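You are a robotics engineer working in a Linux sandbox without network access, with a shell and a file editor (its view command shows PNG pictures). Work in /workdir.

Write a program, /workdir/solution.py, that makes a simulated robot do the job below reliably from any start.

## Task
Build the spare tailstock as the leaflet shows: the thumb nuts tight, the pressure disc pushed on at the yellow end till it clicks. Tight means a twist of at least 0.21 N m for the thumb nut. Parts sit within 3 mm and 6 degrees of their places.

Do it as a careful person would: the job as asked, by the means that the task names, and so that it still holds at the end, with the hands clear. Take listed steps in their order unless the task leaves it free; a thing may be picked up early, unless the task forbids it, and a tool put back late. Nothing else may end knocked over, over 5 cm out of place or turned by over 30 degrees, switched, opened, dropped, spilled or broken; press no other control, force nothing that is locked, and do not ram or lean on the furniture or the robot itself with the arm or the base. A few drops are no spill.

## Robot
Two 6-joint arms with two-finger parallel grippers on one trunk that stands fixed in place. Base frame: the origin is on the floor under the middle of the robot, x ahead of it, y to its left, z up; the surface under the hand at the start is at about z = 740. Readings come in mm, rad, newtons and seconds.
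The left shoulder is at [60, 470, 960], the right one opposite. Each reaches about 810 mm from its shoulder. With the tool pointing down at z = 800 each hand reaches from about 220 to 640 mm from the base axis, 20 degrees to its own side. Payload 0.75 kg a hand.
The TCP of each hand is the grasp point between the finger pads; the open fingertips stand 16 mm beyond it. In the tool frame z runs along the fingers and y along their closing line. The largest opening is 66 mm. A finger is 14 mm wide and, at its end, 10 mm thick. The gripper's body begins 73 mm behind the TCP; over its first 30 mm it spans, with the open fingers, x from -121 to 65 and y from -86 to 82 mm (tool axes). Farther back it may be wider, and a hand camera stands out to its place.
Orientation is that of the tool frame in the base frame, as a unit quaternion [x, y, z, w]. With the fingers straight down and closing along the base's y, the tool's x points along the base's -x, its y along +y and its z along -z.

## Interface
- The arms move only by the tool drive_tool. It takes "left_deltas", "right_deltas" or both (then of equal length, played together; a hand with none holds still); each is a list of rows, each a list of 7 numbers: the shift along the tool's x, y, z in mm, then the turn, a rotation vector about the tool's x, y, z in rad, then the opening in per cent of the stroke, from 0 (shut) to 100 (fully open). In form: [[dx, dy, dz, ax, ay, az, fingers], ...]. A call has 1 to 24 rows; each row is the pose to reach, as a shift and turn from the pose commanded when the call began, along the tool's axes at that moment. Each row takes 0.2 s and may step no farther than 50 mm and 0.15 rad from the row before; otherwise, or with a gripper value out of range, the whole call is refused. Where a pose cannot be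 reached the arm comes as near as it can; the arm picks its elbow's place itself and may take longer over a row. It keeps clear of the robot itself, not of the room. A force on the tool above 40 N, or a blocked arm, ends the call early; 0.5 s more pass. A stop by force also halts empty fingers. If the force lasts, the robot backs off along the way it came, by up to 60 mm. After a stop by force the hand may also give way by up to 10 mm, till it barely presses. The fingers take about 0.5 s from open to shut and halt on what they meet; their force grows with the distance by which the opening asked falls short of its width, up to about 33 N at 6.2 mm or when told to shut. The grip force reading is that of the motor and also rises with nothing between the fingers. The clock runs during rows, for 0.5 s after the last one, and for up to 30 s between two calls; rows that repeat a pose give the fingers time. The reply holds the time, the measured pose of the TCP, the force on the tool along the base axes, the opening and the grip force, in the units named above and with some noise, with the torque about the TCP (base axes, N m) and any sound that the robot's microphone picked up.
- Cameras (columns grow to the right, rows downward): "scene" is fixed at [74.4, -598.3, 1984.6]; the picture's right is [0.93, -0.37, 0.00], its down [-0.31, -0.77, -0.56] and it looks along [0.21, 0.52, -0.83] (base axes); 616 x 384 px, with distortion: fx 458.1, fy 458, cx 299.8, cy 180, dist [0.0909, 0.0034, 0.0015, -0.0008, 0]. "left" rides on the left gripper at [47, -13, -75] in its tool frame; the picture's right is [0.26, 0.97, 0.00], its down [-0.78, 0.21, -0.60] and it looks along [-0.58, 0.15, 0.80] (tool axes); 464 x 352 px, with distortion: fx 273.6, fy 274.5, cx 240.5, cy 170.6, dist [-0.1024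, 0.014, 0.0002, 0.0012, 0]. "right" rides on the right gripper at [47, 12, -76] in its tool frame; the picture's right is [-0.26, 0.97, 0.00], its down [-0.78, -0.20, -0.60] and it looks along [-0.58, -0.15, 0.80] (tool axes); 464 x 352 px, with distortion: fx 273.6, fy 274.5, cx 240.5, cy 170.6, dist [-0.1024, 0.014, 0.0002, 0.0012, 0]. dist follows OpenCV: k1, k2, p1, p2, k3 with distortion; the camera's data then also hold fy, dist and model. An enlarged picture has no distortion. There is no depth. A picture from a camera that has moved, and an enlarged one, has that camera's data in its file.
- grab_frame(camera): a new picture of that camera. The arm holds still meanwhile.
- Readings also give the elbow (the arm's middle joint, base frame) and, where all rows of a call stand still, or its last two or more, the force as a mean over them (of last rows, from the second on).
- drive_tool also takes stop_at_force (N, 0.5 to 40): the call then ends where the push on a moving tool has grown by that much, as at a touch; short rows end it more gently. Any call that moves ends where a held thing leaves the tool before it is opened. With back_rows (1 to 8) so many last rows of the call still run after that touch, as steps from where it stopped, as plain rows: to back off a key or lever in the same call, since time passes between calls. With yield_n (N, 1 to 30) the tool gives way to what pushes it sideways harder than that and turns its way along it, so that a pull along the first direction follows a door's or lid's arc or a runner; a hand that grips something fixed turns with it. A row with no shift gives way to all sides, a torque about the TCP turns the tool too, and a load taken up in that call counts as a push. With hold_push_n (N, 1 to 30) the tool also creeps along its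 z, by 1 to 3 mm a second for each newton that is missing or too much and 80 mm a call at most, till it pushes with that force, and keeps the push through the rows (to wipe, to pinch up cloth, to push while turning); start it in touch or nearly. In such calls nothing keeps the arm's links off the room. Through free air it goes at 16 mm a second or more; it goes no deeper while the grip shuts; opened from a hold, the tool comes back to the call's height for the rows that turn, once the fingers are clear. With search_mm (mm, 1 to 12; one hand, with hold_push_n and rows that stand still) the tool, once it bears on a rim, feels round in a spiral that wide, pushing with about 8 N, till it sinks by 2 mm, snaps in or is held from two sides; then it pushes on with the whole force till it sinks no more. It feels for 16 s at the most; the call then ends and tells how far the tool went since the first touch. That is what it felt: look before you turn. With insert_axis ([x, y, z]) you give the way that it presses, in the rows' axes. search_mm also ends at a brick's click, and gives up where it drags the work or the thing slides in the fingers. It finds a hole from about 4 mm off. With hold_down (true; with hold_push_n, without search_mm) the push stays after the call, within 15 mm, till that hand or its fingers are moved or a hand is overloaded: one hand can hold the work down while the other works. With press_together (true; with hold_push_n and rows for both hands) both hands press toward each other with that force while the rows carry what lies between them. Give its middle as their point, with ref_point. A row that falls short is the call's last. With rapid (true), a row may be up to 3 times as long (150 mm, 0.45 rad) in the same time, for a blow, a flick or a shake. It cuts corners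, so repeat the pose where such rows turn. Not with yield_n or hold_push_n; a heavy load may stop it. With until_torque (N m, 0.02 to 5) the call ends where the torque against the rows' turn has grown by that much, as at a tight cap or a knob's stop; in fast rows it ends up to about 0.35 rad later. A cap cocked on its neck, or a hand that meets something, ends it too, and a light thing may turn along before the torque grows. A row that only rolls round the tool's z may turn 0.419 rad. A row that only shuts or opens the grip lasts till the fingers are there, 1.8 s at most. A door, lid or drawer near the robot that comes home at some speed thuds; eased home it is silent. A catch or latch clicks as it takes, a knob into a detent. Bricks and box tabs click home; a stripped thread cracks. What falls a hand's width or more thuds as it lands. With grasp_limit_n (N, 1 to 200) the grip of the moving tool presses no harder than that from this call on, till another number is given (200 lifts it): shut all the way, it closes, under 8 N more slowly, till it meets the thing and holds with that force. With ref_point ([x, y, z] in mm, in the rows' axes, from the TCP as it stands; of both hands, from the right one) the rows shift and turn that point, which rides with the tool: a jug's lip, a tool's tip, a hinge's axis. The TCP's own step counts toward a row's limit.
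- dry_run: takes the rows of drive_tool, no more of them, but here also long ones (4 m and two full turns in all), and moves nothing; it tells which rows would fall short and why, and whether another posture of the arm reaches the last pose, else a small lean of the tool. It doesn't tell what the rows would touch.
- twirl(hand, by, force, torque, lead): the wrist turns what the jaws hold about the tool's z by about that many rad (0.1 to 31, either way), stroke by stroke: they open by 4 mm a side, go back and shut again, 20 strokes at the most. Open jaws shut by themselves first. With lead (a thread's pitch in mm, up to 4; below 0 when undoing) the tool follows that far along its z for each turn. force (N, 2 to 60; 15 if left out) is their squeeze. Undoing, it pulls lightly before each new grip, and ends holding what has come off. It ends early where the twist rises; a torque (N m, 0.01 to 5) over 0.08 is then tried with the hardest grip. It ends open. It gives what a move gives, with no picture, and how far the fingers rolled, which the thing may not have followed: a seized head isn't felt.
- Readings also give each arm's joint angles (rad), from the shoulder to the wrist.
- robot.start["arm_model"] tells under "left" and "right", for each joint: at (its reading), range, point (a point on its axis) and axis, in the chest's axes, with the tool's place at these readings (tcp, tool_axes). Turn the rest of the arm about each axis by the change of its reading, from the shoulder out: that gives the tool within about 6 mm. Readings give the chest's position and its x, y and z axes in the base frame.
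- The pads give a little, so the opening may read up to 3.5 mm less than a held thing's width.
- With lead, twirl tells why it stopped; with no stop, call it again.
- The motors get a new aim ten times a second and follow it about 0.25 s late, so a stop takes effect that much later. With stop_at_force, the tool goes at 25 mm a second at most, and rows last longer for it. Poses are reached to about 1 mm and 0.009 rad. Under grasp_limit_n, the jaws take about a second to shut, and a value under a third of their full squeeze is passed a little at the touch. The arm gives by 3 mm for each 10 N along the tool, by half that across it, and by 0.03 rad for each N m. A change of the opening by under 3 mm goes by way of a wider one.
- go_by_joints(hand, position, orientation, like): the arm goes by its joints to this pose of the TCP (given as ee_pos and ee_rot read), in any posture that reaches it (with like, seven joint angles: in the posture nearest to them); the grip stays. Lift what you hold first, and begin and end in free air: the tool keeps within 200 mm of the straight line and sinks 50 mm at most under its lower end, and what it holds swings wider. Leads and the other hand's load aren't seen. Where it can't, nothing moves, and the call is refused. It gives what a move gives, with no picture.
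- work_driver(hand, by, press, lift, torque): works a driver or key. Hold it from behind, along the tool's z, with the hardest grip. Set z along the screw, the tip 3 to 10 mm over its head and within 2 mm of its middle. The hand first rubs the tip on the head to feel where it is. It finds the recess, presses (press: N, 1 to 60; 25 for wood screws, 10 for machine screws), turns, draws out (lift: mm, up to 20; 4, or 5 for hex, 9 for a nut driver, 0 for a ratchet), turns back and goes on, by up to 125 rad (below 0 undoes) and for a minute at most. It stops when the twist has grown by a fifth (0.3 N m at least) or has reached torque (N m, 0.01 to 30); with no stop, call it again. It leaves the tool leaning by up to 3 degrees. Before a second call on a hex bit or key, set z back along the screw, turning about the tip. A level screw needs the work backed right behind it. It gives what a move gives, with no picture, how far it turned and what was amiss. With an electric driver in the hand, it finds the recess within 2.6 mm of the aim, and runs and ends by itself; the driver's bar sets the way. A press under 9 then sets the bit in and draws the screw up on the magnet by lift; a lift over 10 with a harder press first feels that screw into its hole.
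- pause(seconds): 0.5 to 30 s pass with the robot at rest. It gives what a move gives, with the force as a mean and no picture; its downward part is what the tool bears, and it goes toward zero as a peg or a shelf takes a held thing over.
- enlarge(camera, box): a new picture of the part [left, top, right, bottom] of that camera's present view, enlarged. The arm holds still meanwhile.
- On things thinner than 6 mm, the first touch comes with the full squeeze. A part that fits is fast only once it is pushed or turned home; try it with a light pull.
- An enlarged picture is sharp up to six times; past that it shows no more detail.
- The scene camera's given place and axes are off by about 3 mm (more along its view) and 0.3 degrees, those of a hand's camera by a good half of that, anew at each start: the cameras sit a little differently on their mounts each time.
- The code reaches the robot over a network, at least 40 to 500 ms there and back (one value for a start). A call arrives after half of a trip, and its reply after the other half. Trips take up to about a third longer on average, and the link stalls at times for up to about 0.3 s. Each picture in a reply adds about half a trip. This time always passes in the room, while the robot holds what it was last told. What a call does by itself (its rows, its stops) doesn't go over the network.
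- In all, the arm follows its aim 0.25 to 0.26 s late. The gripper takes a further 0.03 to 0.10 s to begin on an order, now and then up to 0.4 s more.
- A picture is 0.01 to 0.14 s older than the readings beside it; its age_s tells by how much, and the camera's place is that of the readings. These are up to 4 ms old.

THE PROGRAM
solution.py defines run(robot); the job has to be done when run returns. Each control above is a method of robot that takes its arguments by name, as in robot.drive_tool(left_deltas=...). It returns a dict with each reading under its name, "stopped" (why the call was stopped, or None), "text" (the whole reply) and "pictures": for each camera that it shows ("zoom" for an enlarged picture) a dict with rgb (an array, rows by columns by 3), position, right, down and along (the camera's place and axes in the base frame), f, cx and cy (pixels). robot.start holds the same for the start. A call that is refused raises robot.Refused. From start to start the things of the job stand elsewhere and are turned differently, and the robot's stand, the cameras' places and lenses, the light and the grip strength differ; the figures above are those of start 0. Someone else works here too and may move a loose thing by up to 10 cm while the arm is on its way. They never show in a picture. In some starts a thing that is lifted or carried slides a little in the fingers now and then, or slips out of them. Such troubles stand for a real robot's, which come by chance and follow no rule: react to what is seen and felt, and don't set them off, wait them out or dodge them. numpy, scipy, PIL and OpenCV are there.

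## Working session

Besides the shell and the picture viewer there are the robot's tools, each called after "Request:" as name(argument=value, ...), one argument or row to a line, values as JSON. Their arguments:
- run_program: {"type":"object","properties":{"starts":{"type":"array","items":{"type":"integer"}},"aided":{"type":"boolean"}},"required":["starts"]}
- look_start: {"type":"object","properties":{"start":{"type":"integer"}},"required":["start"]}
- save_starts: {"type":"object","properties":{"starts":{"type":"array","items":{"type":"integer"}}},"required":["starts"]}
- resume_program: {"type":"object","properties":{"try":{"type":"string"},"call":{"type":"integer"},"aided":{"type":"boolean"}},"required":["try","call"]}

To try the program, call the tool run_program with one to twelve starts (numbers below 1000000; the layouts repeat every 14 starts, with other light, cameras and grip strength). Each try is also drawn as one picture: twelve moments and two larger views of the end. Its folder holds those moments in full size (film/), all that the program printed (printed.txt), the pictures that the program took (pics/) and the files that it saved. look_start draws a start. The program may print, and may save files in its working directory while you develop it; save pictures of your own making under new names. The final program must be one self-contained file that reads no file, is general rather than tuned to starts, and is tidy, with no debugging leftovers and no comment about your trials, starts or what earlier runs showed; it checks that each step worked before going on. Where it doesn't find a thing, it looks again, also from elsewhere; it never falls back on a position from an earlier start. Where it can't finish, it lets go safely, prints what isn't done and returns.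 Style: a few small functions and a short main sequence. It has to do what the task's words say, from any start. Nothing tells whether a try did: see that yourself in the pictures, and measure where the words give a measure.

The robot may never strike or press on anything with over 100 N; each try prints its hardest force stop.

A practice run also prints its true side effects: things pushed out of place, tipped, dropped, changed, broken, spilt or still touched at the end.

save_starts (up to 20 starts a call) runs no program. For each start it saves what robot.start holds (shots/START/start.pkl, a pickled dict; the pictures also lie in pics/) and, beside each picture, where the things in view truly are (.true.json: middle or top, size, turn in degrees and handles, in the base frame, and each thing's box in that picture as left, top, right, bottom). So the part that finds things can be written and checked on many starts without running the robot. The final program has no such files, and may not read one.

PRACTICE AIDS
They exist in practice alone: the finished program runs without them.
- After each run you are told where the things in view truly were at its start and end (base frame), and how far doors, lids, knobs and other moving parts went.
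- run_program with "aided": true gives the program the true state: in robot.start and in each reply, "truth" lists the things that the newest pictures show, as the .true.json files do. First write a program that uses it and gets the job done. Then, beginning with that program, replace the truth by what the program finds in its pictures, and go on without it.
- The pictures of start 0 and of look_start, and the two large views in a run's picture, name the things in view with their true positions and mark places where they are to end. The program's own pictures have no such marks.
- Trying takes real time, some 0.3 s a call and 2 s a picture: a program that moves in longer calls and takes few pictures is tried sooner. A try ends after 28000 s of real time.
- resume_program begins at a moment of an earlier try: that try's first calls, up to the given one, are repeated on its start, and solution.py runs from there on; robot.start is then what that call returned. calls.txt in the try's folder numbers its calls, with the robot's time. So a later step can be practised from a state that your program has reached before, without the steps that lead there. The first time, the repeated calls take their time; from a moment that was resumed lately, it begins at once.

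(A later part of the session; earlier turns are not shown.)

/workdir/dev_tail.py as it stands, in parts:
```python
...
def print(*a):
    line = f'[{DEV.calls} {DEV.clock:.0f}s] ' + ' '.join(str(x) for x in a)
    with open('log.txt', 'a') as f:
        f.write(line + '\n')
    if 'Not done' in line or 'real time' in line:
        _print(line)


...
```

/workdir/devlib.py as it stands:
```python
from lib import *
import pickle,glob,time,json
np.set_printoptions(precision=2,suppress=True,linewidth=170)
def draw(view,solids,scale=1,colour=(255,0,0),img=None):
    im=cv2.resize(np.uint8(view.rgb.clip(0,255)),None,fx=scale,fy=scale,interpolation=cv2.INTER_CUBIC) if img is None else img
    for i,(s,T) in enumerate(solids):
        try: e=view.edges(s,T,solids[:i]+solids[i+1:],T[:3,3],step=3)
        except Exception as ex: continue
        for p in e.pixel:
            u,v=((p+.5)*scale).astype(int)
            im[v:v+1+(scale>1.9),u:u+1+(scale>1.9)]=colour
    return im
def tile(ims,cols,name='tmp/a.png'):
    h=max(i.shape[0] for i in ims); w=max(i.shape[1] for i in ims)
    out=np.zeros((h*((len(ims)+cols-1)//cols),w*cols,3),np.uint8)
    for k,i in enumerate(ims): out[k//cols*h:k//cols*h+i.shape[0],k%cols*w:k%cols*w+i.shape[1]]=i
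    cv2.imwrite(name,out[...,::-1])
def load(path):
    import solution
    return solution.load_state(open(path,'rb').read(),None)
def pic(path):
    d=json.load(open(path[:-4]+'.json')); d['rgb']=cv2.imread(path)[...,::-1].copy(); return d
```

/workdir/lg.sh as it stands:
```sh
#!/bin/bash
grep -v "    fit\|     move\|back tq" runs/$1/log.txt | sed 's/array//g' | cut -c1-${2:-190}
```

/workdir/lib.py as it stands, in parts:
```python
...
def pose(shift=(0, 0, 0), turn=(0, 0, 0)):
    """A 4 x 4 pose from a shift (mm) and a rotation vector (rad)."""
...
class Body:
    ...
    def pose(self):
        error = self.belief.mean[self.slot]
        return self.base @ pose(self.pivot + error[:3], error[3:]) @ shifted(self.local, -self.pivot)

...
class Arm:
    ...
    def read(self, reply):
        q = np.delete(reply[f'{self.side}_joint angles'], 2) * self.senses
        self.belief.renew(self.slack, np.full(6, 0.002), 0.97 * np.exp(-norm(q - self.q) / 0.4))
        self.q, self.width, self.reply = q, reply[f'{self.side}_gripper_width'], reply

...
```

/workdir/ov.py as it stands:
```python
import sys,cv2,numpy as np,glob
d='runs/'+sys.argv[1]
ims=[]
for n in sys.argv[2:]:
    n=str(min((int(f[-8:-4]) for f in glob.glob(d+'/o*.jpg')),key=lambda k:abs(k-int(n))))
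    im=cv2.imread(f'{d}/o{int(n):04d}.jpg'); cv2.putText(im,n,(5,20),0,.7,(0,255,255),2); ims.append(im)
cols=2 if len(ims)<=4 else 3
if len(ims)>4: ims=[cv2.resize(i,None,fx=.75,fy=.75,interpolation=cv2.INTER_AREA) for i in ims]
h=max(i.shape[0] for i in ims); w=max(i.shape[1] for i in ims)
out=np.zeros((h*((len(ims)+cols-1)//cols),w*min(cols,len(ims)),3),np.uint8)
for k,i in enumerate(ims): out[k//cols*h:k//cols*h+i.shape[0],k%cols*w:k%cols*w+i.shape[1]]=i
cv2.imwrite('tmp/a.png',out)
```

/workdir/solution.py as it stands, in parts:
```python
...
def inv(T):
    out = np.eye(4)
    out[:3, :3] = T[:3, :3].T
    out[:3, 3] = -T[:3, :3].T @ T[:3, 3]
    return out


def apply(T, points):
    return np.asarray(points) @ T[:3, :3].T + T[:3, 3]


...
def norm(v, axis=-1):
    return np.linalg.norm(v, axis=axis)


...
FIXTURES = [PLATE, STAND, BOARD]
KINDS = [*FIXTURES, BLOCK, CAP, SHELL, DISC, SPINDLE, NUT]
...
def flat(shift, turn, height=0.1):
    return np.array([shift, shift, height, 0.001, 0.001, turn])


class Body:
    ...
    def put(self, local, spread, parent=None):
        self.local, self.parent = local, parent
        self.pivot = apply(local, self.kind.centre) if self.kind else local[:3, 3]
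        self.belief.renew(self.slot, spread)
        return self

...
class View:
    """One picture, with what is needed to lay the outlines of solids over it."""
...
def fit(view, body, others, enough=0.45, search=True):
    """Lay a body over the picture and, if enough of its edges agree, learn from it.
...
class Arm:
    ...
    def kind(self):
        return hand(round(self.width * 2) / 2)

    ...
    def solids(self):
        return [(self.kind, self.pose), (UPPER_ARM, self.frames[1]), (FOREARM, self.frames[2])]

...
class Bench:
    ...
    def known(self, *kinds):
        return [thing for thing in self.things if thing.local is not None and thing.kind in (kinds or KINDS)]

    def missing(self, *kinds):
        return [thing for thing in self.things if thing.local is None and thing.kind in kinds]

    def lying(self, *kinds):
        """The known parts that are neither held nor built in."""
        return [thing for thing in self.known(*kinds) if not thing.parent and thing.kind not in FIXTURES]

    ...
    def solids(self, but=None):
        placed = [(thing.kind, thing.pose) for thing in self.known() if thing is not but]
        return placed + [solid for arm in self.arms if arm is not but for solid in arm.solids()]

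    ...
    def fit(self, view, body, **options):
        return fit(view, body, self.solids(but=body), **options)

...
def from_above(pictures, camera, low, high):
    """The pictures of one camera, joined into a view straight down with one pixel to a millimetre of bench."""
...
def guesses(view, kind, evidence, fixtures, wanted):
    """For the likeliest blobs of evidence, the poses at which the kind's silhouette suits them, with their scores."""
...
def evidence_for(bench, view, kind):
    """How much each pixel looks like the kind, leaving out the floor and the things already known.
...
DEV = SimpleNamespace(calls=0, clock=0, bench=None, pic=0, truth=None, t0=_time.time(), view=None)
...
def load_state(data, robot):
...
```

```bash
cd /workdir && cat > t31.py <<'E'
from devlib import *
import re
for d in sorted(glob.glob('runs/02[4-9]_*')):
    cs=sorted(glob.glob(d+'/c*.state'))
    if not cs: continue
    try: b=load(cs[0])
    except Exception as e: print(d,e); continue
    L=open(d+'/log.txt').read()
    xs=sorted(int(m) for m in re.findall(r"take nut \w+ at \[ ?(\d+)\.",L))
    bad=sorted(int(m) for m in re.findall(r"inspect nut \w+ \[ ?(\d+)\..*-> \[\]",L))
    print(d[5:],'front',getattr(b,'front',None),'cam',b.camera.pose[:3,3].round(),'taken',xs[:2],'bad',bad[-12:])
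E
python3 t31.py; cat t24.py
```

```text
024_start0 front None cam [  74. -598. 1985.] taken [251, 287] bad []
024_start12 front None cam [  -8. -538. 1949.] taken [262, 283] bad []
024_start2 front None cam [ 262. -806. 1526.] taken [266, 279] bad []
024_start3 front None cam [-537.  821. 2142.] taken [] bad []
024_start6 front None cam [ 263.  908. 1461.] taken [] bad []
024_start9 front None cam [ 115.  181. 1802.] taken [] bad []
025_start100 front None cam [   -9. -1508.  1756.] taken [] bad []
025_start101 front None cam [ 400. -989. 1616.] taken [] bad []
025_start102 front None cam [   8.  908. 1948.] taken [] bad []
025_start103 front None cam [-282. -425. 1429.] taken [] bad []
025_start104 front None cam [ 341.  854. 1543.] taken [] bad []
025_start105 front None cam [  71. 1084. 1829.] taken [] bad []
025_start106 front None cam [-162.  863. 1841.] taken [] bad []
025_start107 front None cam [  -62. -1860.  2002.] taken [] bad []
025_start108 front None cam [ 329.  747. 1609.] taken [] bad []
025_start109 front None cam [ 260. -748. 1421.] taken [] bad []
025_start98 front None cam [ 205. -798. 1092.] taken [] bad []
025_start99 front None cam [ 311. 1160. 1752.] taken [] bad []
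026_start1 front 250 cam [ 180.  868. 1519.] taken [] bad []
026_start10 front 198 cam [ 149.  776. 1538.] taken [225, 263] bad []
026_start11 front 257 cam [ 190. -995. 2250.] taken [295, 300] bad []
026_start13 front 219 cam [ -414. -1000.  2130.] taken [277, 277] bad []
026_start3 front 255 cam [-537.  821. 2142.] taken [328, 330] bad []
026_start4 front 250 cam [ -11. -539. 1764.] taken [296, 328] bad []
026_start5 front 210 cam [ -92.  918. 1892.] taken [257, 287] bad [298]
026_start6 front 202 cam [ 263.  908. 1461.] taken [225, 233] bad [233]
026_start7 front 258 cam [   8. -675. 1928.] taken [291, 412] bad []
026_start8 front 208 cam [ -74.    0. 2116.] taken [224, 230] bad []
026_start9 front 259 cam [ 115.  181. 1802.] taken [258, 263] bad []
026_start98 front 243 cam [ 205. -798. 1092.] taken [252, 298] bad [490]
029_start0 front 253 cam [  74. -598. 1985.] taken [251, 298] bad []
029_start1 front 250 cam [ 180.  868. 1519.] taken [288, 304] bad [192, 199, 216, 220, 243, 489, 572, 573]
029_start10 front 198 cam [ 149.  776. 1538.] taken [226, 260] bad []
029_start13 front 219 cam [ -414. -1000.  2130.] taken [276, 279] bad [180, 184, 187, 188, 189, 189, 189, 190, 190, 190]
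029_start3 front 255 cam [-537.  821. 2142.] taken [328, 330] bad []
029_start6 front 202 cam [ 263.  908. 1461.] taken [224, 255] bad [651]
029_start9 front 259 cam [ 115.  181. 1802.] taken [230, 315] bad [139, 147, 180, 192, 198, 199, 204, 229, 230, 234]
029_start98 front 243 cam [ 205. -798. 1092.] taken [251, 299] bad []
from devlib import *
import sys,lib
class B(Bench):
    def __init__(s):
        s.belief=Belief(); s.things=[Body(s.belief,k) for k in KINDS for _ in range(k.count)]; s.arms=[]; s.decoys=[]; s.plate=s.things[0]
def data(name):
    d=glob.glob(f'runs/{name}')[0]
    import os
    if os.path.exists(d+'/survey.pkl'): return pickle.load(open(d+'/survey.pkl','rb'))[0]
    if os.path.exists(d+'/log.pkl'): return pickle.load(open(d+'/log.pkl','rb'))[1:]
    return [pic(p) for p in sorted(glob.glob(d+'/pics/*zoom.png'))[:8]]
def top(name):
    pics=data(name)
    b=B(); b.camera=cam=Body(b.belief).put(frame_of(pics[0]),loose(0,0)); cam.colour=bench_colour(pics[0])
    return b,from_above(pics,cam,(180,-590),(730,680))
if __name__=='__main__':
  for name in sys.argv[1:]:
    b,v=top(name); t=time.time(); b.front=front_edge(v) if hasattr(lib,'front_edge') else 0
    for k in KINDS: find(b,v,k)
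    i=int(name.split('start')[1])
    print(name,i%14,'front',b.front,'missing',[t.kind.name for t in b.things if t.local is None],round(time.time()-t,1))
    print('   ',' '.join('%s%s:%.2f%s'%(t.kind.name[:3],t.centre[:2].round().astype(int),b.fit(v,t,enough=2,search=False).share,{1:'',-1:'F',0:'S'}[round(t.pose[2,2])]) for t in b.known()).replace('[ ','[').replace('  ',' '))
    cv2.imwrite(f'tmp/top{i}.png',np.uint8(draw(v,b.solids()))[...,::-1])
    pickle.dump((b.front,[(t.kind.name,t.pose) for t in b.known()]),open(f'tmp/found{i}.pkl','wb'))
```

```bash
cd /workdir && python3 ov.py 029_start9 476 481 749 751 753 794
```

```text
(no output)
```

View /workdir/tmp/a.png

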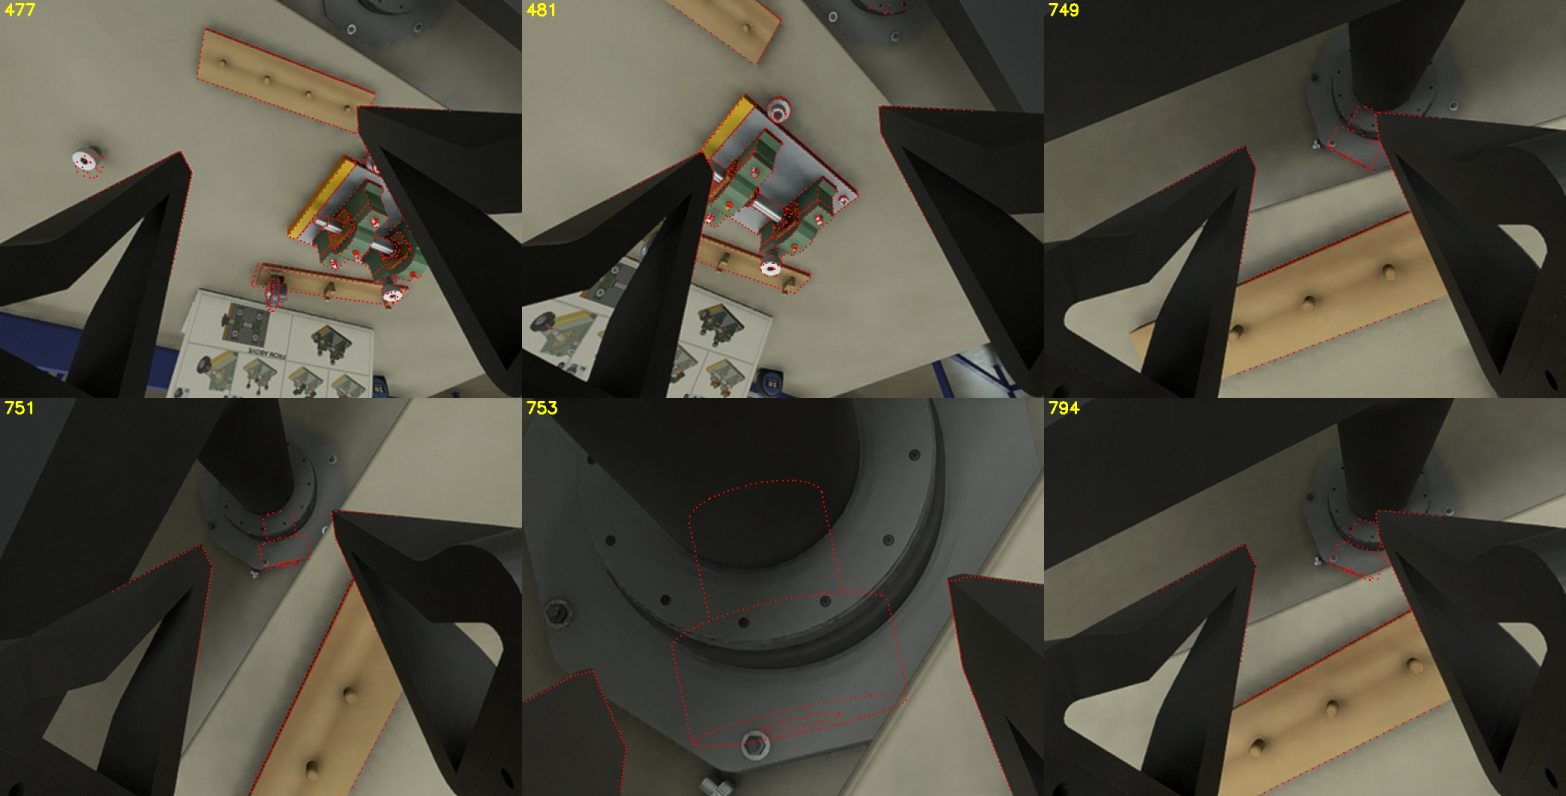

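```bash
cd /workdir && cat > t32.py <<'E'
# replay every inspect / search picture, list the merits of what find accepts
import solution as S, sys, re, glob, pickle, numpy as np, os
from solution import *
S.print=lambda *a:None
out=[]
for d in sys.argv[1:]:
    L=open(f'runs/{d}/log.txt').read().split('\n')
    for l in L:
        m=re.match(r'\[(\d+) .*inspect (\w+) (\w+) \[([-\d. ]+)\] -> (.*)',l)
        if not m: continue
        n=int(m[1]); kind=[k for k in KINDS if k.name==m[2]][0]; at=np.array(m[4].split(),float)
        b=load_state(open(f'runs/{d}/s{n:04d}.state','rb').read(),None); DEV.bench=b
        side,p,_=pickle.load(open(f'runs/{d}/p{n:04d}.pkl','rb'))
        arm=[a for a in b.arms if a.side==side][0]
        thing=min(b.lying(kind),key=lambda t:norm(t.centre-at)); hint=thing.pose; thing.local=None
        view=View(p,arm.camera); top=from_above([p],arm.camera,at[:2]-160,at[:2]+160)
        fx=[(t.kind,inv(t.pose)) for t in b.known(*FIXTURES)]; others=b.solids()
        rk=[]
        for score,placed in [(0.6,hint),*guesses(top,kind,evidence_for(b,top,kind),fx,len(b.missing(kind)))]:
            tr=fit(view,thing.put(placed,flat(5,.15,.5)),others,enough=2); thing.local=None
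            rk.append((tr.share+score/2,tr.share,score,tr.seen,apply(tr.pose,kind.centre),tr.pose[2,2]))
        rk.sort(key=lambda r:-r[0]); keep=[]
        for r in rk:
            if all(norm(r[4]-k[4])>25 for k in keep) and r[0]>0.62: keep.append(r)
        sys.stdout.write(f'{d} {n} {kind.name} front {b.front} '+' | '.join('%.2f=%.2f+%.2f/%d %s %.1f'%(*r[:4],r[4][:2].round().astype(int),r[5]) for r in keep)+'\n'); sys.stdout.flush()
E
export OMP_NUM_THREADS=1 OPENBLAS_NUM_THREADS=1; (python3 t32.py 029_start1 029_start9 029_start0 029_start3 > tmp/o1.txt 2>&1 & python3 t32.py 029_start13 029_start6 029_start10 029_start98 > tmp/o2.txt 2>&1; wait); cat tmp/o1.txt tmp/o2.txt | awk '{split($6,a,"[=+/]"); if (a[2]<0.68 || NF>10) print}' | cut -c5-150; cat tmp/o1.txt tmp/o2.txt | wc -l
```

```text
start1 143 shell front 250 1.24=0.80+0.89/112 [ 511 -179] -1.0 | 0.62=0.50+0.24/230 [ 457 -258] -0.0
start1 193 shell front 250 1.22=0.78+0.88/112 [ 513 -178] -1.0 | 0.65=0.54+0.20/111 [ 445 -262] -1.0
start1 323 cap front 250 0.66=0.33+0.66/163 [317 118] 1.0
start1 379 nut front 250 0.63=0.50+0.25/30 [537  56] 0.3
start1 391 nut front 250 1.03=0.73+0.60/48 [ 355 -178] 1.0 | 0.65=0.50+0.29/28 [ 251 -202] -0.0
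start1 408 nut front 250 1.11=0.81+0.60/57 [308   0] 1.0 | 0.72=0.60+0.25/57 [243  -2] 0.3
start1 544 nut front 250 1.11=0.81+0.60/59 [310   1] 1.0 | 0.66=0.54+0.24/55 [244  -1] 0.3
start1 557 nut front 250 1.12=0.82+0.60/57 [305   0] 1.0 | 0.73=0.58+0.29/52 [241 -12] -0.0
start1 815 nut front 250 0.86=0.76+0.21/14 [521 130] 0.3 | 0.64=0.51+0.26/16 [529  66] -0.0 | 0.62=0.50+0.24/22 [560 157] 0.0
start1 838 nut front 250 0.62=0.32+0.60/68 [198 150] -0.0
start1 894 nut front 250 
start1 915 nut front 250 0.72=0.50+0.45/38 [187 240] 0.3 | 0.71=0.54+0.34/23 [219   8] 0.3
start1 917 nut front 250 
start1 943 nut front 250 0.82=0.69+0.26/52 [217 243] -0.0 | 0.66=0.55+0.23/23 [178 160] 0.0
start1 945 nut front 250 
start1 950 nut front 250 0.65=0.37+0.56/28 [273  16] 0.3 | 0.64=0.50+0.29/21 [138 182] 0.3
start1 957 nut front 250 0.79=0.61+0.36/66 [242 -87] -0.0 | 0.72=0.56+0.31/23 [244 -34] 0.3
start1 960 nut front 250 0.68=0.38+0.60/68 [245 -74] 0.0
start1 1009 nut front 251 
start9 169 spindle front 259 1.08=0.78+0.60/110 [599  92] -0.0 | 0.94=0.75+0.38/126 [590 123] -0.0 | 0.67=0.55+0.24/90 [603  43] -0.0
start9 183 spindle front 259 1.05=0.75+0.60/130 [424 310] -0.0 | 0.65=0.42+0.47/113 [397 270] -0.0
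start9 278 cap front 259 0.99=0.57+0.85/209 [ 508 -177] 1.0
start9 333 nut front 259 1.10=0.80+0.60/70 [ 424 -199] 1.0 | 0.66=0.44+0.44/59 [ 399 -191] -0.0
start9 465 nut front 259 0.96=0.66+0.60/56 [ 317 -240] 1.0 | 0.70=0.51+0.38/30 [ 195 -124] 0.3 | 0.67=0.48+0.39/39 [ 252 -158] -0.0
start9 590 nut front 259 1.13=0.83+0.60/70 [346 -63] -1.0 | 0.79=0.69+0.21/33 [321 -74] -0.0
start9 607 nut front 259 1.06=0.76+0.60/69 [343 158] -0.0 | 0.94=0.77+0.33/11 [397 259] 0.3
start9 735 nut front 259 0.68=0.46+0.45/35 [ 180 -158] 0.3
start9 737 nut front 259 
start9 749 nut front 259 0.82=0.66+0.34/62 [ 225 -134] -0.0 | 0.65=0.50+0.30/33 [ 229 -104] 0.3
start9 751 nut front 259 0.90=0.60+0.60/65 [ 229 -137] -0.0 | 0.76=0.59+0.33/64 [ 235 -100] 0.0 | 0.63=0.51+0.24/56 [ 233 -214] -0.0
start9 756 nut front 259 
start9 770 nut front 259 
start9 777 nut front 259 0.63=0.40+0.46/37 [186 249] 0.3
start9 782 nut front 259 
start9 794 nut front 259 0.84=0.63+0.42/61 [ 234 -143] -0.0 | 0.63=0.52+0.23/58 [ 235 -200] -0.0
start9 797 nut front 259 0.67=0.50+0.34/28 [155 -61] -0.0
start9 811 nut front 259 0.65=0.52+0.26/52 [222 175] -0.0
start9 816 nut front 259 0.64=0.34+0.60/65 [185 264] 0.3
start9 820 nut front 259 0.75=0.45+0.60/65 [244 458] -0.0 | 0.74=0.57+0.34/23 [199 338] 0.0 | 0.72=0.55+0.33/39 [213 382] 0.3 | 0.70=0.51+0.37/63 
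start9 824 nut front 259 0.89=0.71+0.35/30 [201 489] 1.0 | 0.68=0.38+0.60/68 [220 520] -0.0 | 0.67=0.51+0.32/48 [230 591] 0.3
start9 826 nut front 259 0.73=0.50+0.45/43 [234 515] 0.3
start9 838 nut front 259 0.65=0.42+0.47/18 [179  29] -0.0
start0 100 shell front 253 0.72=0.44+0.56/45 [395 634] 0.0
start0 123 spindle front 253 1.02=0.72+0.60/118 [580 237] 0.0 | 0.85=0.68+0.35/123 [581 266] -0.0 | 0.79=0.56+0.45/17 [574 144] -0.0
start0 146 shell front 253 1.07=0.66+0.82/130 [ 450 -188] -1.0
start0 277 cap front 253 1.01=0.66+0.69/123 [604 -76] 1.0
start0 341 nut front 253 1.10=0.80+0.60/59 [421 -19] 1.0 | 0.93=0.82+0.21/37 [491 -53] 1.0
start0 477 nut front 253 1.08=0.78+0.60/61 [422 -19] 1.0 | 0.81=0.69+0.23/28 [503 -59] 0.3
start0 735 nut front 253 1.06=0.76+0.60/67 [255 -12] 0.0 | 0.72=0.51+0.42/25 [163 -48] 0.0
start0 886 disc front 253 1.01=0.66+0.69/193 [572  77] -0.0 | 0.64=0.42+0.45/158 [579  45] -0.0 | 0.62=0.34+0.56/136 [575   9] -1.0
start0 906 disc front 253 0.94=0.64+0.60/159 [430 -26] -0.0
start3 148 spindle front 255 1.03=0.73+0.60/117 [604 242] -0.0 | 0.86=0.67+0.37/129 [606 272] -0.0 | 0.75=0.53+0.45/18 [598 150] -0.0
start3 906 disc front 255 0.99=0.63+0.71/185 [592  81] -0.0 | 0.74=0.45+0.58/146 [593  47] 0.0 | 0.65=0.33+0.65/132 [608  15] -1.0
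start13 76 block front 219 1.09=0.67+0.84/225 [331 235] 1.0
start13 97 block front 219 1.04=0.66+0.76/210 [312 353] 1.0
start13 163 spindle front 219 0.96=0.66+0.60/120 [551 116] 0.0 | 0.81=0.61+0.41/127 [553 146] -0.0 | 0.77=0.55+0.45/18 [542  27] -0.0
start13 254 cap front 219 1.03=0.60+0.88/195 [ 374 -449] 1.0
start13 321 nut front 219 1.11=0.81+0.60/65 [ 348 -151] 1.0 | 0.80=0.67+0.27/29 [ 273 -206] -0.0
start13 474 nut front 219 1.10=0.80+0.60/62 [279 -82] 1.0 | 0.69=0.54+0.31/40 [ 189 -168] -0.0
start13 701 nut front 219 
start13 705 nut front 219 0.82=0.67+0.30/62 [ 188 -125] -0.0 | 0.71=0.56+0.31/58 [185 -98] 0.3
start13 713 nut front 219 0.80=0.51+0.57/35 [ 188 -267] 0.3 | 0.63=0.43+0.40/38 [  81 -116] 0.3 | 0.62=0.43+0.39/28 [185 -16] 0.3
start13 719 nut front 219 0.66=0.37+0.58/35 [ 189 -262] 0.3 | 0.64=0.44+0.40/34 [  80 -111] 0.3 | 0.64=0.43+0.41/30 [188 -15] 0.3
start13 725 nut front 219 0.84=0.55+0.58/32 [ 189 -283] 0.3
start13 731 nut front 219 
start13 737 nut front 219 0.72=0.54+0.37/54 [ 189 -155] -0.0
start13 743 nut front 219 
start13 749 nut front 219 
start13 755 nut front 219 
start13 761 nut front 219 
start6 270 cap front 202 0.99=0.55+0.87/152 [ 443 -164] 1.0
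start6 547 nut front 202 0.74=0.56+0.35/28 [ 620 -567] 0.0
start6 834 disc front 202 0.97=0.67+0.60/140 [561  36] -0.0
start10 120 spindle front 198 1.01=0.71+0.60/122 [526  30] -0.0 | 0.84=0.68+0.31/135 [526  63] 0.0 | 0.71=0.48+0.45/81 [523 -68] 0.0
start10 228 cap front 198 1.01=0.66+0.71/105 [ 374 -127] 1.0
start10 255 nut front 198 0.97=0.67+0.60/56 [ 268 -136] 1.0
start10 496 nut front 198 0.95=0.65+0.60/58 [ 337 -317] 1.0 | 0.63=0.50+0.26/35 [ 195 -204] 0.3
start10 721 disc front 198 0.97=0.67+0.60/147 [ 534 -129] -0.0
start98 125 spindle front 243 1.02=0.72+0.60/113 [578 238] 0.0 | 0.88=0.71+0.35/119 [580 270] -0.0 | 0.76=0.53+0.45/15 [573 146] -0.0
start98 326 nut front 243 1.00=0.70+0.60/53 [ 325 -144] 1.0 | 0.67=0.55+0.24/28 [ 243 -116] 0.0
start98 463 nut front 243 1.14=0.81+0.67/57 [ 304 -322] 1.0 | 0.64=0.49+0.29/56 [ 234 -311] -0.0
start98 482 nut front 243 1.11=0.80+0.63/57 [301  41] 1.0 | 0.64=0.46+0.35/45 [242  86] 0.3
start98 723 nut front 243 1.11=0.81+0.60/66 [254 -15] 0.0 | 0.67=0.45+0.44/39 [148 -42] -0.0
start98 725 nut front 243 1.09=0.79+0.60/64 [252 -13] 0.0 | 0.65=0.50+0.30/24 [238 -65] -0.0
start98 872 disc front 243 0.99=0.69+0.60/181 [570  77] 0.0 | 0.64=0.35+0.58/136 [574  18] -1.0
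228
```

```bash
cd /workdir && for r in 0 98 3 6; do echo "--- $r"; ./lg.sh 029_start$r 150 | grep -v "roll \|wind\|taken True\|mounted True\|SEATED leave True\|SEATED tighten True" | sed -n '/===== 9/,$p' | cut -d' ' -f1,3- | sed 's/errors.*//'; done
```

```text
--- 0
[315 ===== 9 a thumb nut real 1075 
[319 inspect nut right [ 330. -147.  763.] -> [(([ 325.6, -144.1,  762.5]), 1.0)]
[321 inspect nut right [ 311. -323.  754.] -> [(([ 305.5, -321.7,  753.5]), 1.0)]
[323 inspect nut right [ 326. -144.  763.] -> [(([ 326.2, -143.8,  762.5]), 1.0)]
[323 take nut right at [ 326. -144.  763.] tool z [ 0.03 -0.08 -1.  ] cost 5.8 legs 2 w 27.2 relay [420. -20. 740.]
[341 inspect nut left [420. -19. 754.] -> [(([420.5, -18.9, 753.5]), 1.0)]
[341 take nut left at [421. -19. 754.] tool z [ 0.05 -0.07 -1.  ] cost 3.8 legs 1 w 27.2 relay None
[453 ===== 10 a thumb nut real 1545 
[459 inspect nut right [ 306. -321.  754.] -> [(([ 307.4, -319.1,  753.5]), 1.0)]
[459 take nut right at [ 307. -319.  753.] tool z [-0.06  0.06 -1.  ] cost 5.8 legs 2 w 27.2 relay [420. -20. 740.]
[477 inspect nut left [421. -19. 754.] -> [(([421.1, -19.7, 753.5]), 1.0)]
[477 take nut left at [421. -20. 753.] tool z [ 0.06 -0.06 -1.  ] cost 4.0 legs 1 w 27.2 relay None
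[591 ===== 11 a thumb nut real 1856 
[596 inspect nut right [488. -40. 753.] -> [(([491.4, -52.7, 753.5]), 1.0)]
[596 take nut right at [491. -53. 754.] tool z [ 0.19  0.18 -0.97] cost 6.4 legs 2 w 27.2 relay [300.  40. 740.]
[614 inspect nut left [299.  40. 754.] -> [(([298. ,  39.3, 753.5]), 1.0)]
[614 take nut left at [298.  39. 754.] tool z [ 0. -0. -1.] cost 2.4 legs 1 w 27.2 relay None
[730 ===== 12 a thumb nut real 2144 
[735 inspect nut right [253. -13. 754.] -> [(([252.2, -13.3, 753.6]), -0.0)]
[737 inspect nut right [252. -13. 754.] -> [(([251.3, -12.5, 753.6]), 0.0)]
[737 take nut right at [251. -12. 754.] tool z [-0.23 -0.15 -0.96] cost 11.2 legs 3 w 16.8 relay [423. -88. 754.]
[751 inspect nut right [ 430. -100.  754.] -> [(([ 434.9, -100.8,  753.7]), 0.0)]
[751 take nut right at [ 435. -101.  754.] tool z [-0.41  0.65 -0.64] cost 8.7 legs 2 w 27.2 relay [300.  30. 740.]
[770 inspect nut left [301.  32. 754.] -> [(([300. ,  31.2, 753.5]), 1.0)]
[770 take nut left at [300.  31. 754.] tool z [-0. -0. -1.] cost 2.1 legs 1 w 27.2 relay None
[884 ===== 13 the pressure disc real 2492 
[886 inspect disc left [573.  74. 777.] -> [(([572.5,  77.9, 777.1]), -0.0)]
[886 take disc left at [572.  78. 777.] tool z [-0.04 -0.64 -0.77] cost 9.1 legs 2 w 56 relay [430. -30. 768.]
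[901 inspect disc left [430. -31. 768.] -> [(([429.5, -26.6, 768.1]), 0.0)]
[906 inspect disc right [429. -27. 768.] -> [(([429.7, -26.7, 768. ]), -0.0)]
[906 take disc right at [430. -27. 768.] tool z [-0.17  0.34 -0.93] cost 2.5 legs 1 w 56 relay None
[908   taken False width 66.1 of 56
[911 inspect disc right [430. -27. 768.] -> [(([430.2, -26.9, 768.1]), -0.0)]
[911 take disc right at [430. -27. 768.] tool z [-0.17  0.34 -0.93] cost 2.5 legs 1 w 56 relay None
[931 TEXT drive_tool ['heard: snap']
[934   SEATED press True [ 0.61 -0.74  0.84 -0.21  0.38 -0.17] tool [-17.39 -10.45  48.46] q6 -0.48 w 63.8 F [3.9, 5.6, -0.4] [-0.19, 0.2, -0.1
[937 real time 2659
--- 98
[319 ===== 9 a thumb nut real 1039 
[326 inspect nut right [ 326. -144.  763.] -> [(([ 323.6, -145.2,  762.5]), 1.0)]
[326 take nut right at [ 324. -145.  762.] tool z [-0.08 -0.03 -1.  ] cost 5.3 legs 2 w 27.2 relay [300.  40. 740.]
[344 inspect nut left [300.  40. 754.] -> [(([301.2,  41.5, 753.5]), 1.0)]
[344 take nut left at [301.  41. 753.] tool z [ 0.  0. -1.] cost 2.1 legs 1 w 27.2 relay None
[458 ===== 10 a thumb nut real 1433 
[463 inspect nut right [ 303. -319.  754.] -> [(([ 304.5, -321.7,  753.5]), 1.0)]
[463 take nut right at [ 304. -322.  754.] tool z [ 0.06 -0.07 -1.  ] cost 5.3 legs 2 w 27.2 relay [300.  40. 740.]
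[482 inspect nut left [300.  40. 754.] -> [(([300. ,  40.1, 753.5]), 1.0)]
[482 take nut left at [300.  40. 754.] tool z [ 0. -0. -1.] cost 2.1 legs 1 w 27.2 relay None
[572 ===== 11 a thumb nut real 1740 
[574 inspect nut left [489. -49. 753.] -> [(([489.8, -53.2, 753.5]), 1.0)]
[580 inspect nut right [490. -53. 754.] -> [(([488.7, -51.5, 753.5]), 1.0)]
[580 take nut right at [489. -52. 754.] tool z [ 0.12  0.12 -0.98] cost 5.7 legs 2 w 27.2 relay [300.  40. 740.]
[598 inspect nut left [300.  41. 754.] -> [(([298.9,  41.3, 753.5]), 1.0)]
[598 take nut left at [299.  41. 754.] tool z [-0. -0. -1.] cost 2.3 legs 1 w 27.2 relay None
[718 ===== 12 a thumb nut real 2073 
[723 inspect nut right [251. -12. 754.] -> [(([251.9, -13.5, 753.6]), 0.0)]
[725 inspect nut right [252. -14. 754.] -> [(([251. , -12.7, 753.6]), 0.0)]
[725 take nut right at [251. -13. 754.] tool z [-0.23 -0.15 -0.96] cost 10.4 legs 3 w 16.8 relay [423. -88. 754.]
[740 inspect nut right [ 430. -100.  754.] -> [(([433.7, -97.6, 753.7]), 0.0)]
[740 take nut right at [434. -98. 754.] tool z [-0.34  0.54 -0.77] cost 7.7 legs 2 w 27.2 relay [420. -10. 740.]
[759 inspect nut left [422.  -8. 754.] -> [(([420.8,  -7.7, 753.5]), 1.0)]
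[759 take nut left at [421.  -8. 754.] tool z [ 0.04 -0.08 -1.  ] cost 3.2 legs 1 w 27.2 relay None
[870 ===== 13 the pressure disc real 2431 
[872 inspect disc left [570.  78. 777.] -> [(([571.5,  77.3, 777.1]), -0.0)]
[872 take disc left at [572.  77. 777.] tool z [-0.04 -0.64 -0.77] cost 9.0 legs 2 w 56 relay [ 440. -100.  768.]
[891 inspect disc right [ 440. -100.  768.] -> [(([ 436.7, -103.5,  768.1]), -0.0)]
[891 take disc right at [ 437. -104.  768.] tool z [-0.09  0.15 -0.98] cost 2.3 legs 1 w 56 relay None
[906   sweep 3.5 short [ 2.2 -7.3 -1.2]
[915 STOPPED drive_tool stopped in row 5 (right hand): the force on the tool passed its limit at 40 N (the readings are from after the stop); t
[917 STOPPED drive_tool stopped in row 5 (right hand): the force on the tool passed its limit at 40 N (the readings are from after the stop); t
[918 STOPPED drive_tool stopped in row 4 (right hand): the force on the tool passed its limit at 40 N (the readings are from after the stop); t
[931 TEXT drive_tool ['heard: snap']
[934   SEATED press True [ 0.58 -0.79 -0.41 -0.89  0.34  0.39] tool [-16.99 -25.81  48.25] q6 -1.28 w 63.8 F [4.9, 5.3, -1.2] [-0.2, 0.17, 0.16
[939 real time 2651
--- 3
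[340 ===== 9 a thumb nut real 1073 
[344 inspect nut right [ 328. -241.  763.] -> [(([ 328.3, -240.1,  762.5]), 1.0)]
[346 inspect nut right [ 331. -182.  763.] -> [(([ 331.1, -182.6,  762.5]), 1.0)]
[348 inspect nut right [ 375. -329.  754.] -> [(([ 372.1, -327.2,  753.5]), 1.0)]
[348 take nut right at [ 372. -327.  754.] tool z [ 0.  0. -1.] cost 4.1 legs 2 w 27.2 relay [330.   0. 740.]
[365 inspect nut left [332.   1. 754.] -> [(([331.4,   1. , 753.5]), 1.0)]
[365 take nut left at [331.   1. 754.] tool z [-0. -0. -1.] cost 2.1 legs 1 w 27.2 relay None
[479 ===== 10 a thumb nut real 1635 
[483 inspect nut right [ 328. -240.  763.] -> [(([ 328. , -240.2,  762.5]), 1.0)]
[483 take nut right at [ 328. -240.  763.] tool z [-0.  0. -1.] cost 4.1 legs 2 w 27.2 relay [330.   0. 740.]
[500 inspect nut left [331.   2. 754.] -> [(([330.8,   1.8, 753.5]), 1.0)]
[500 take nut left at [331.   2. 754.] tool z [ 0.  0. -1.] cost 2.1 legs 1 w 27.2 relay None
[615 ===== 11 a thumb nut real 1974 
[621 inspect nut right [ 331. -182.  763.] -> [(([ 330.8, -182.4,  762.5]), 1.0)]
[621 take nut right at [ 331. -182.  763.] tool z [-0.  0. -1.] cost 4.4 legs 2 w 27.2 relay [330.   0. 740.]
[638 inspect nut left [330.   1. 754.] -> [(([329.8,   0.9, 753.5]), 1.0)]
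[638 take nut left at [330.   1. 754.] tool z [ 0. -0. -1.] cost 2.4 legs 1 w 27.2 relay None
[754 ===== 12 a thumb nut real 2294 
[760 inspect nut right [ 433. -100.  753.] -> [(([434.3, -99.9, 753.5]), -1.0)]
[760 take nut right at [ 434. -100.  754.] tool z [-0.13  0.81 -0.57] cost 12.1 legs 3 w 16.8 relay [ 442. -107.  754.]
[776 inspect nut right [ 430. -100.  754.] -> [(([433. , -98.6, 753.7]), 0.0)]
[776 take nut right at [433. -99. 754.] tool z [ 0.56 -0.31 -0.77] cost 6.6 legs 2 w 27.2 relay [330.   0. 740.]
[793 inspect nut left [332.   2. 754.] -> [(([333.1,   1.3, 753.5]), 1.0)]
[793 take nut left at [333.   1. 754.] tool z [ 0.  0. -1.] cost 2.1 legs 1 w 27.2 relay None
[904 ===== 13 the pressure disc real 2627 
[906 inspect disc left [592.  81. 777.] -> [(([592.5,  81.2, 777.1]), -0.0)]
[906 take disc left at [592.  81. 777.] tool z [ 0.22 -0.66 -0.72] cost 10.4 legs 2 w 56 relay [330. -10. 768.]
[922 inspect disc left [332. -11. 768.] -> [(([332.3, -10.7, 768. ]), 0.0)]
[922 take disc left at [332. -11. 768.] tool z [ 0.08 -0.04 -1.  ] cost 2.1 legs 1 w 56 relay None
[939   sweep 3.5 short [-2.5 -7.5  2. ]
[943 TEXT drive_tool ['heard: snap']
[946   SEATED press True [-0.58 -0.5   1.38 -0.86  0.04 -0.52] tool [-10.76  -3.59  57.8 ] q6 0.66 w 63.7 F [-1.4, 2.8, -1.5] [-0.13, -0.12, 0.
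[949 real time 2770
--- 6
[308 ===== 9 a thumb nut real 1060 
[311 inspect nut left [ 218. -114.  754.] -> [(([ 224.1, -123.7,  753.5]), 1.0)]
[311 take nut left at [ 224. -124.  754.] tool z [-0.   -0.14 -0.99] cost 5.0 legs 1 w 27.2 relay None
[410 ===== 10 a thumb nut real 1313 
[414 inspect nut right [ 291. -295.  754.] -> [(([ 301.1, -303.9,  753.5]), 1.0)]
[414 take nut right at [ 301. -304.  753.] tool z [ 0.  0. -1.] cost 4.1 legs 2 w 27.2 relay [320. -10. 740.]
[433 inspect nut left [319. -10. 754.] -> [(([318. ,  -9.6, 753.5]), 1.0)]
[433 take nut left at [318. -10. 754.] tool z [-0.  0. -1.] cost 2.1 legs 1 w 27.2 relay None
[542 ===== 11 a thumb nut real 1725 
[547 inspect nut right [ 651. -541.  754.] -> []
[558 search [ 651. -541.  754.] [('nut', (([ 194., -192.,  752.]), 0.3))]
[561 inspect nut right [253.   1. 753.] -> [(([255. ,   0.9, 753.6]), 0.0)]
[561 take nut right at [255.   1. 754.] tool z [-0.25  0.06 -0.97] cost 9.4 legs 3 w 16.8 relay [393. -68. 754.]
[575 inspect nut right [400. -80. 754.] -> [(([401.2, -79. , 753.7]), 0.0)]
[575 take nut right at [401. -79. 754.] tool z [-0.32  0.56 -0.77] cost 6.7 legs 2 w 27.2 relay [360. -10. 740.]
[594 inspect nut left [362.  -9. 754.] -> [(([359.9, -10. , 753.5]), 1.0)]
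[594 take nut left at [360. -10. 754.] tool z [-0. -0. -1.] cost 2.3 legs 1 w 27.2 relay None
[711 ===== 12 a thumb nut real 2179 
[717 inspect nut right [ 194. -192.  752.] -> [(([ 321.2, -140.2,  761.4]), 0.3)]
[719 inspect nut right [ 321. -140.  761.] -> [(([ 311.8, -148.5,  762.5]), 1.0)]
[721 inspect nut right [ 312. -149.  763.] -> [(([ 311.8, -147.3,  762.5]), 1.0)]
[721 take nut right at [ 312. -147.  763.] tool z [-0.  0. -1.] cost 4.1 legs 2 w 27.2 relay [280.   0. 740.]
[739 inspect nut left [280.   0. 754.] -> [(([278.7,   0.9, 753.5]), 1.0)]
[739 take nut left at [279.   1. 754.] tool z [-0.  0. -1.] cost 2.1 legs 1 w 27.2 relay None
[831 ===== 13 the pressure disc real 2477 
[834 inspect disc left [552.  40. 777.] -> [(([561.6,  36. , 777.1]), -0.0)]
[834 take disc left at [562.  36. 777.] tool z [ 0.49 -0.14 -0.86] cost 3.5 legs 1 w 56 relay None
[853 TEXT drive_tool ['heard: snap']
[856   SEATED press True [ 0.17 -0.68  0.23 -0.37 -0.33 -0.12] tool [-0.7  -0.41 50.87] q6 -2.39 w 63.7 F [8.6, -12.4, 0.5] [0.23, 0.22, 0.01]
[859 real time 2557
```

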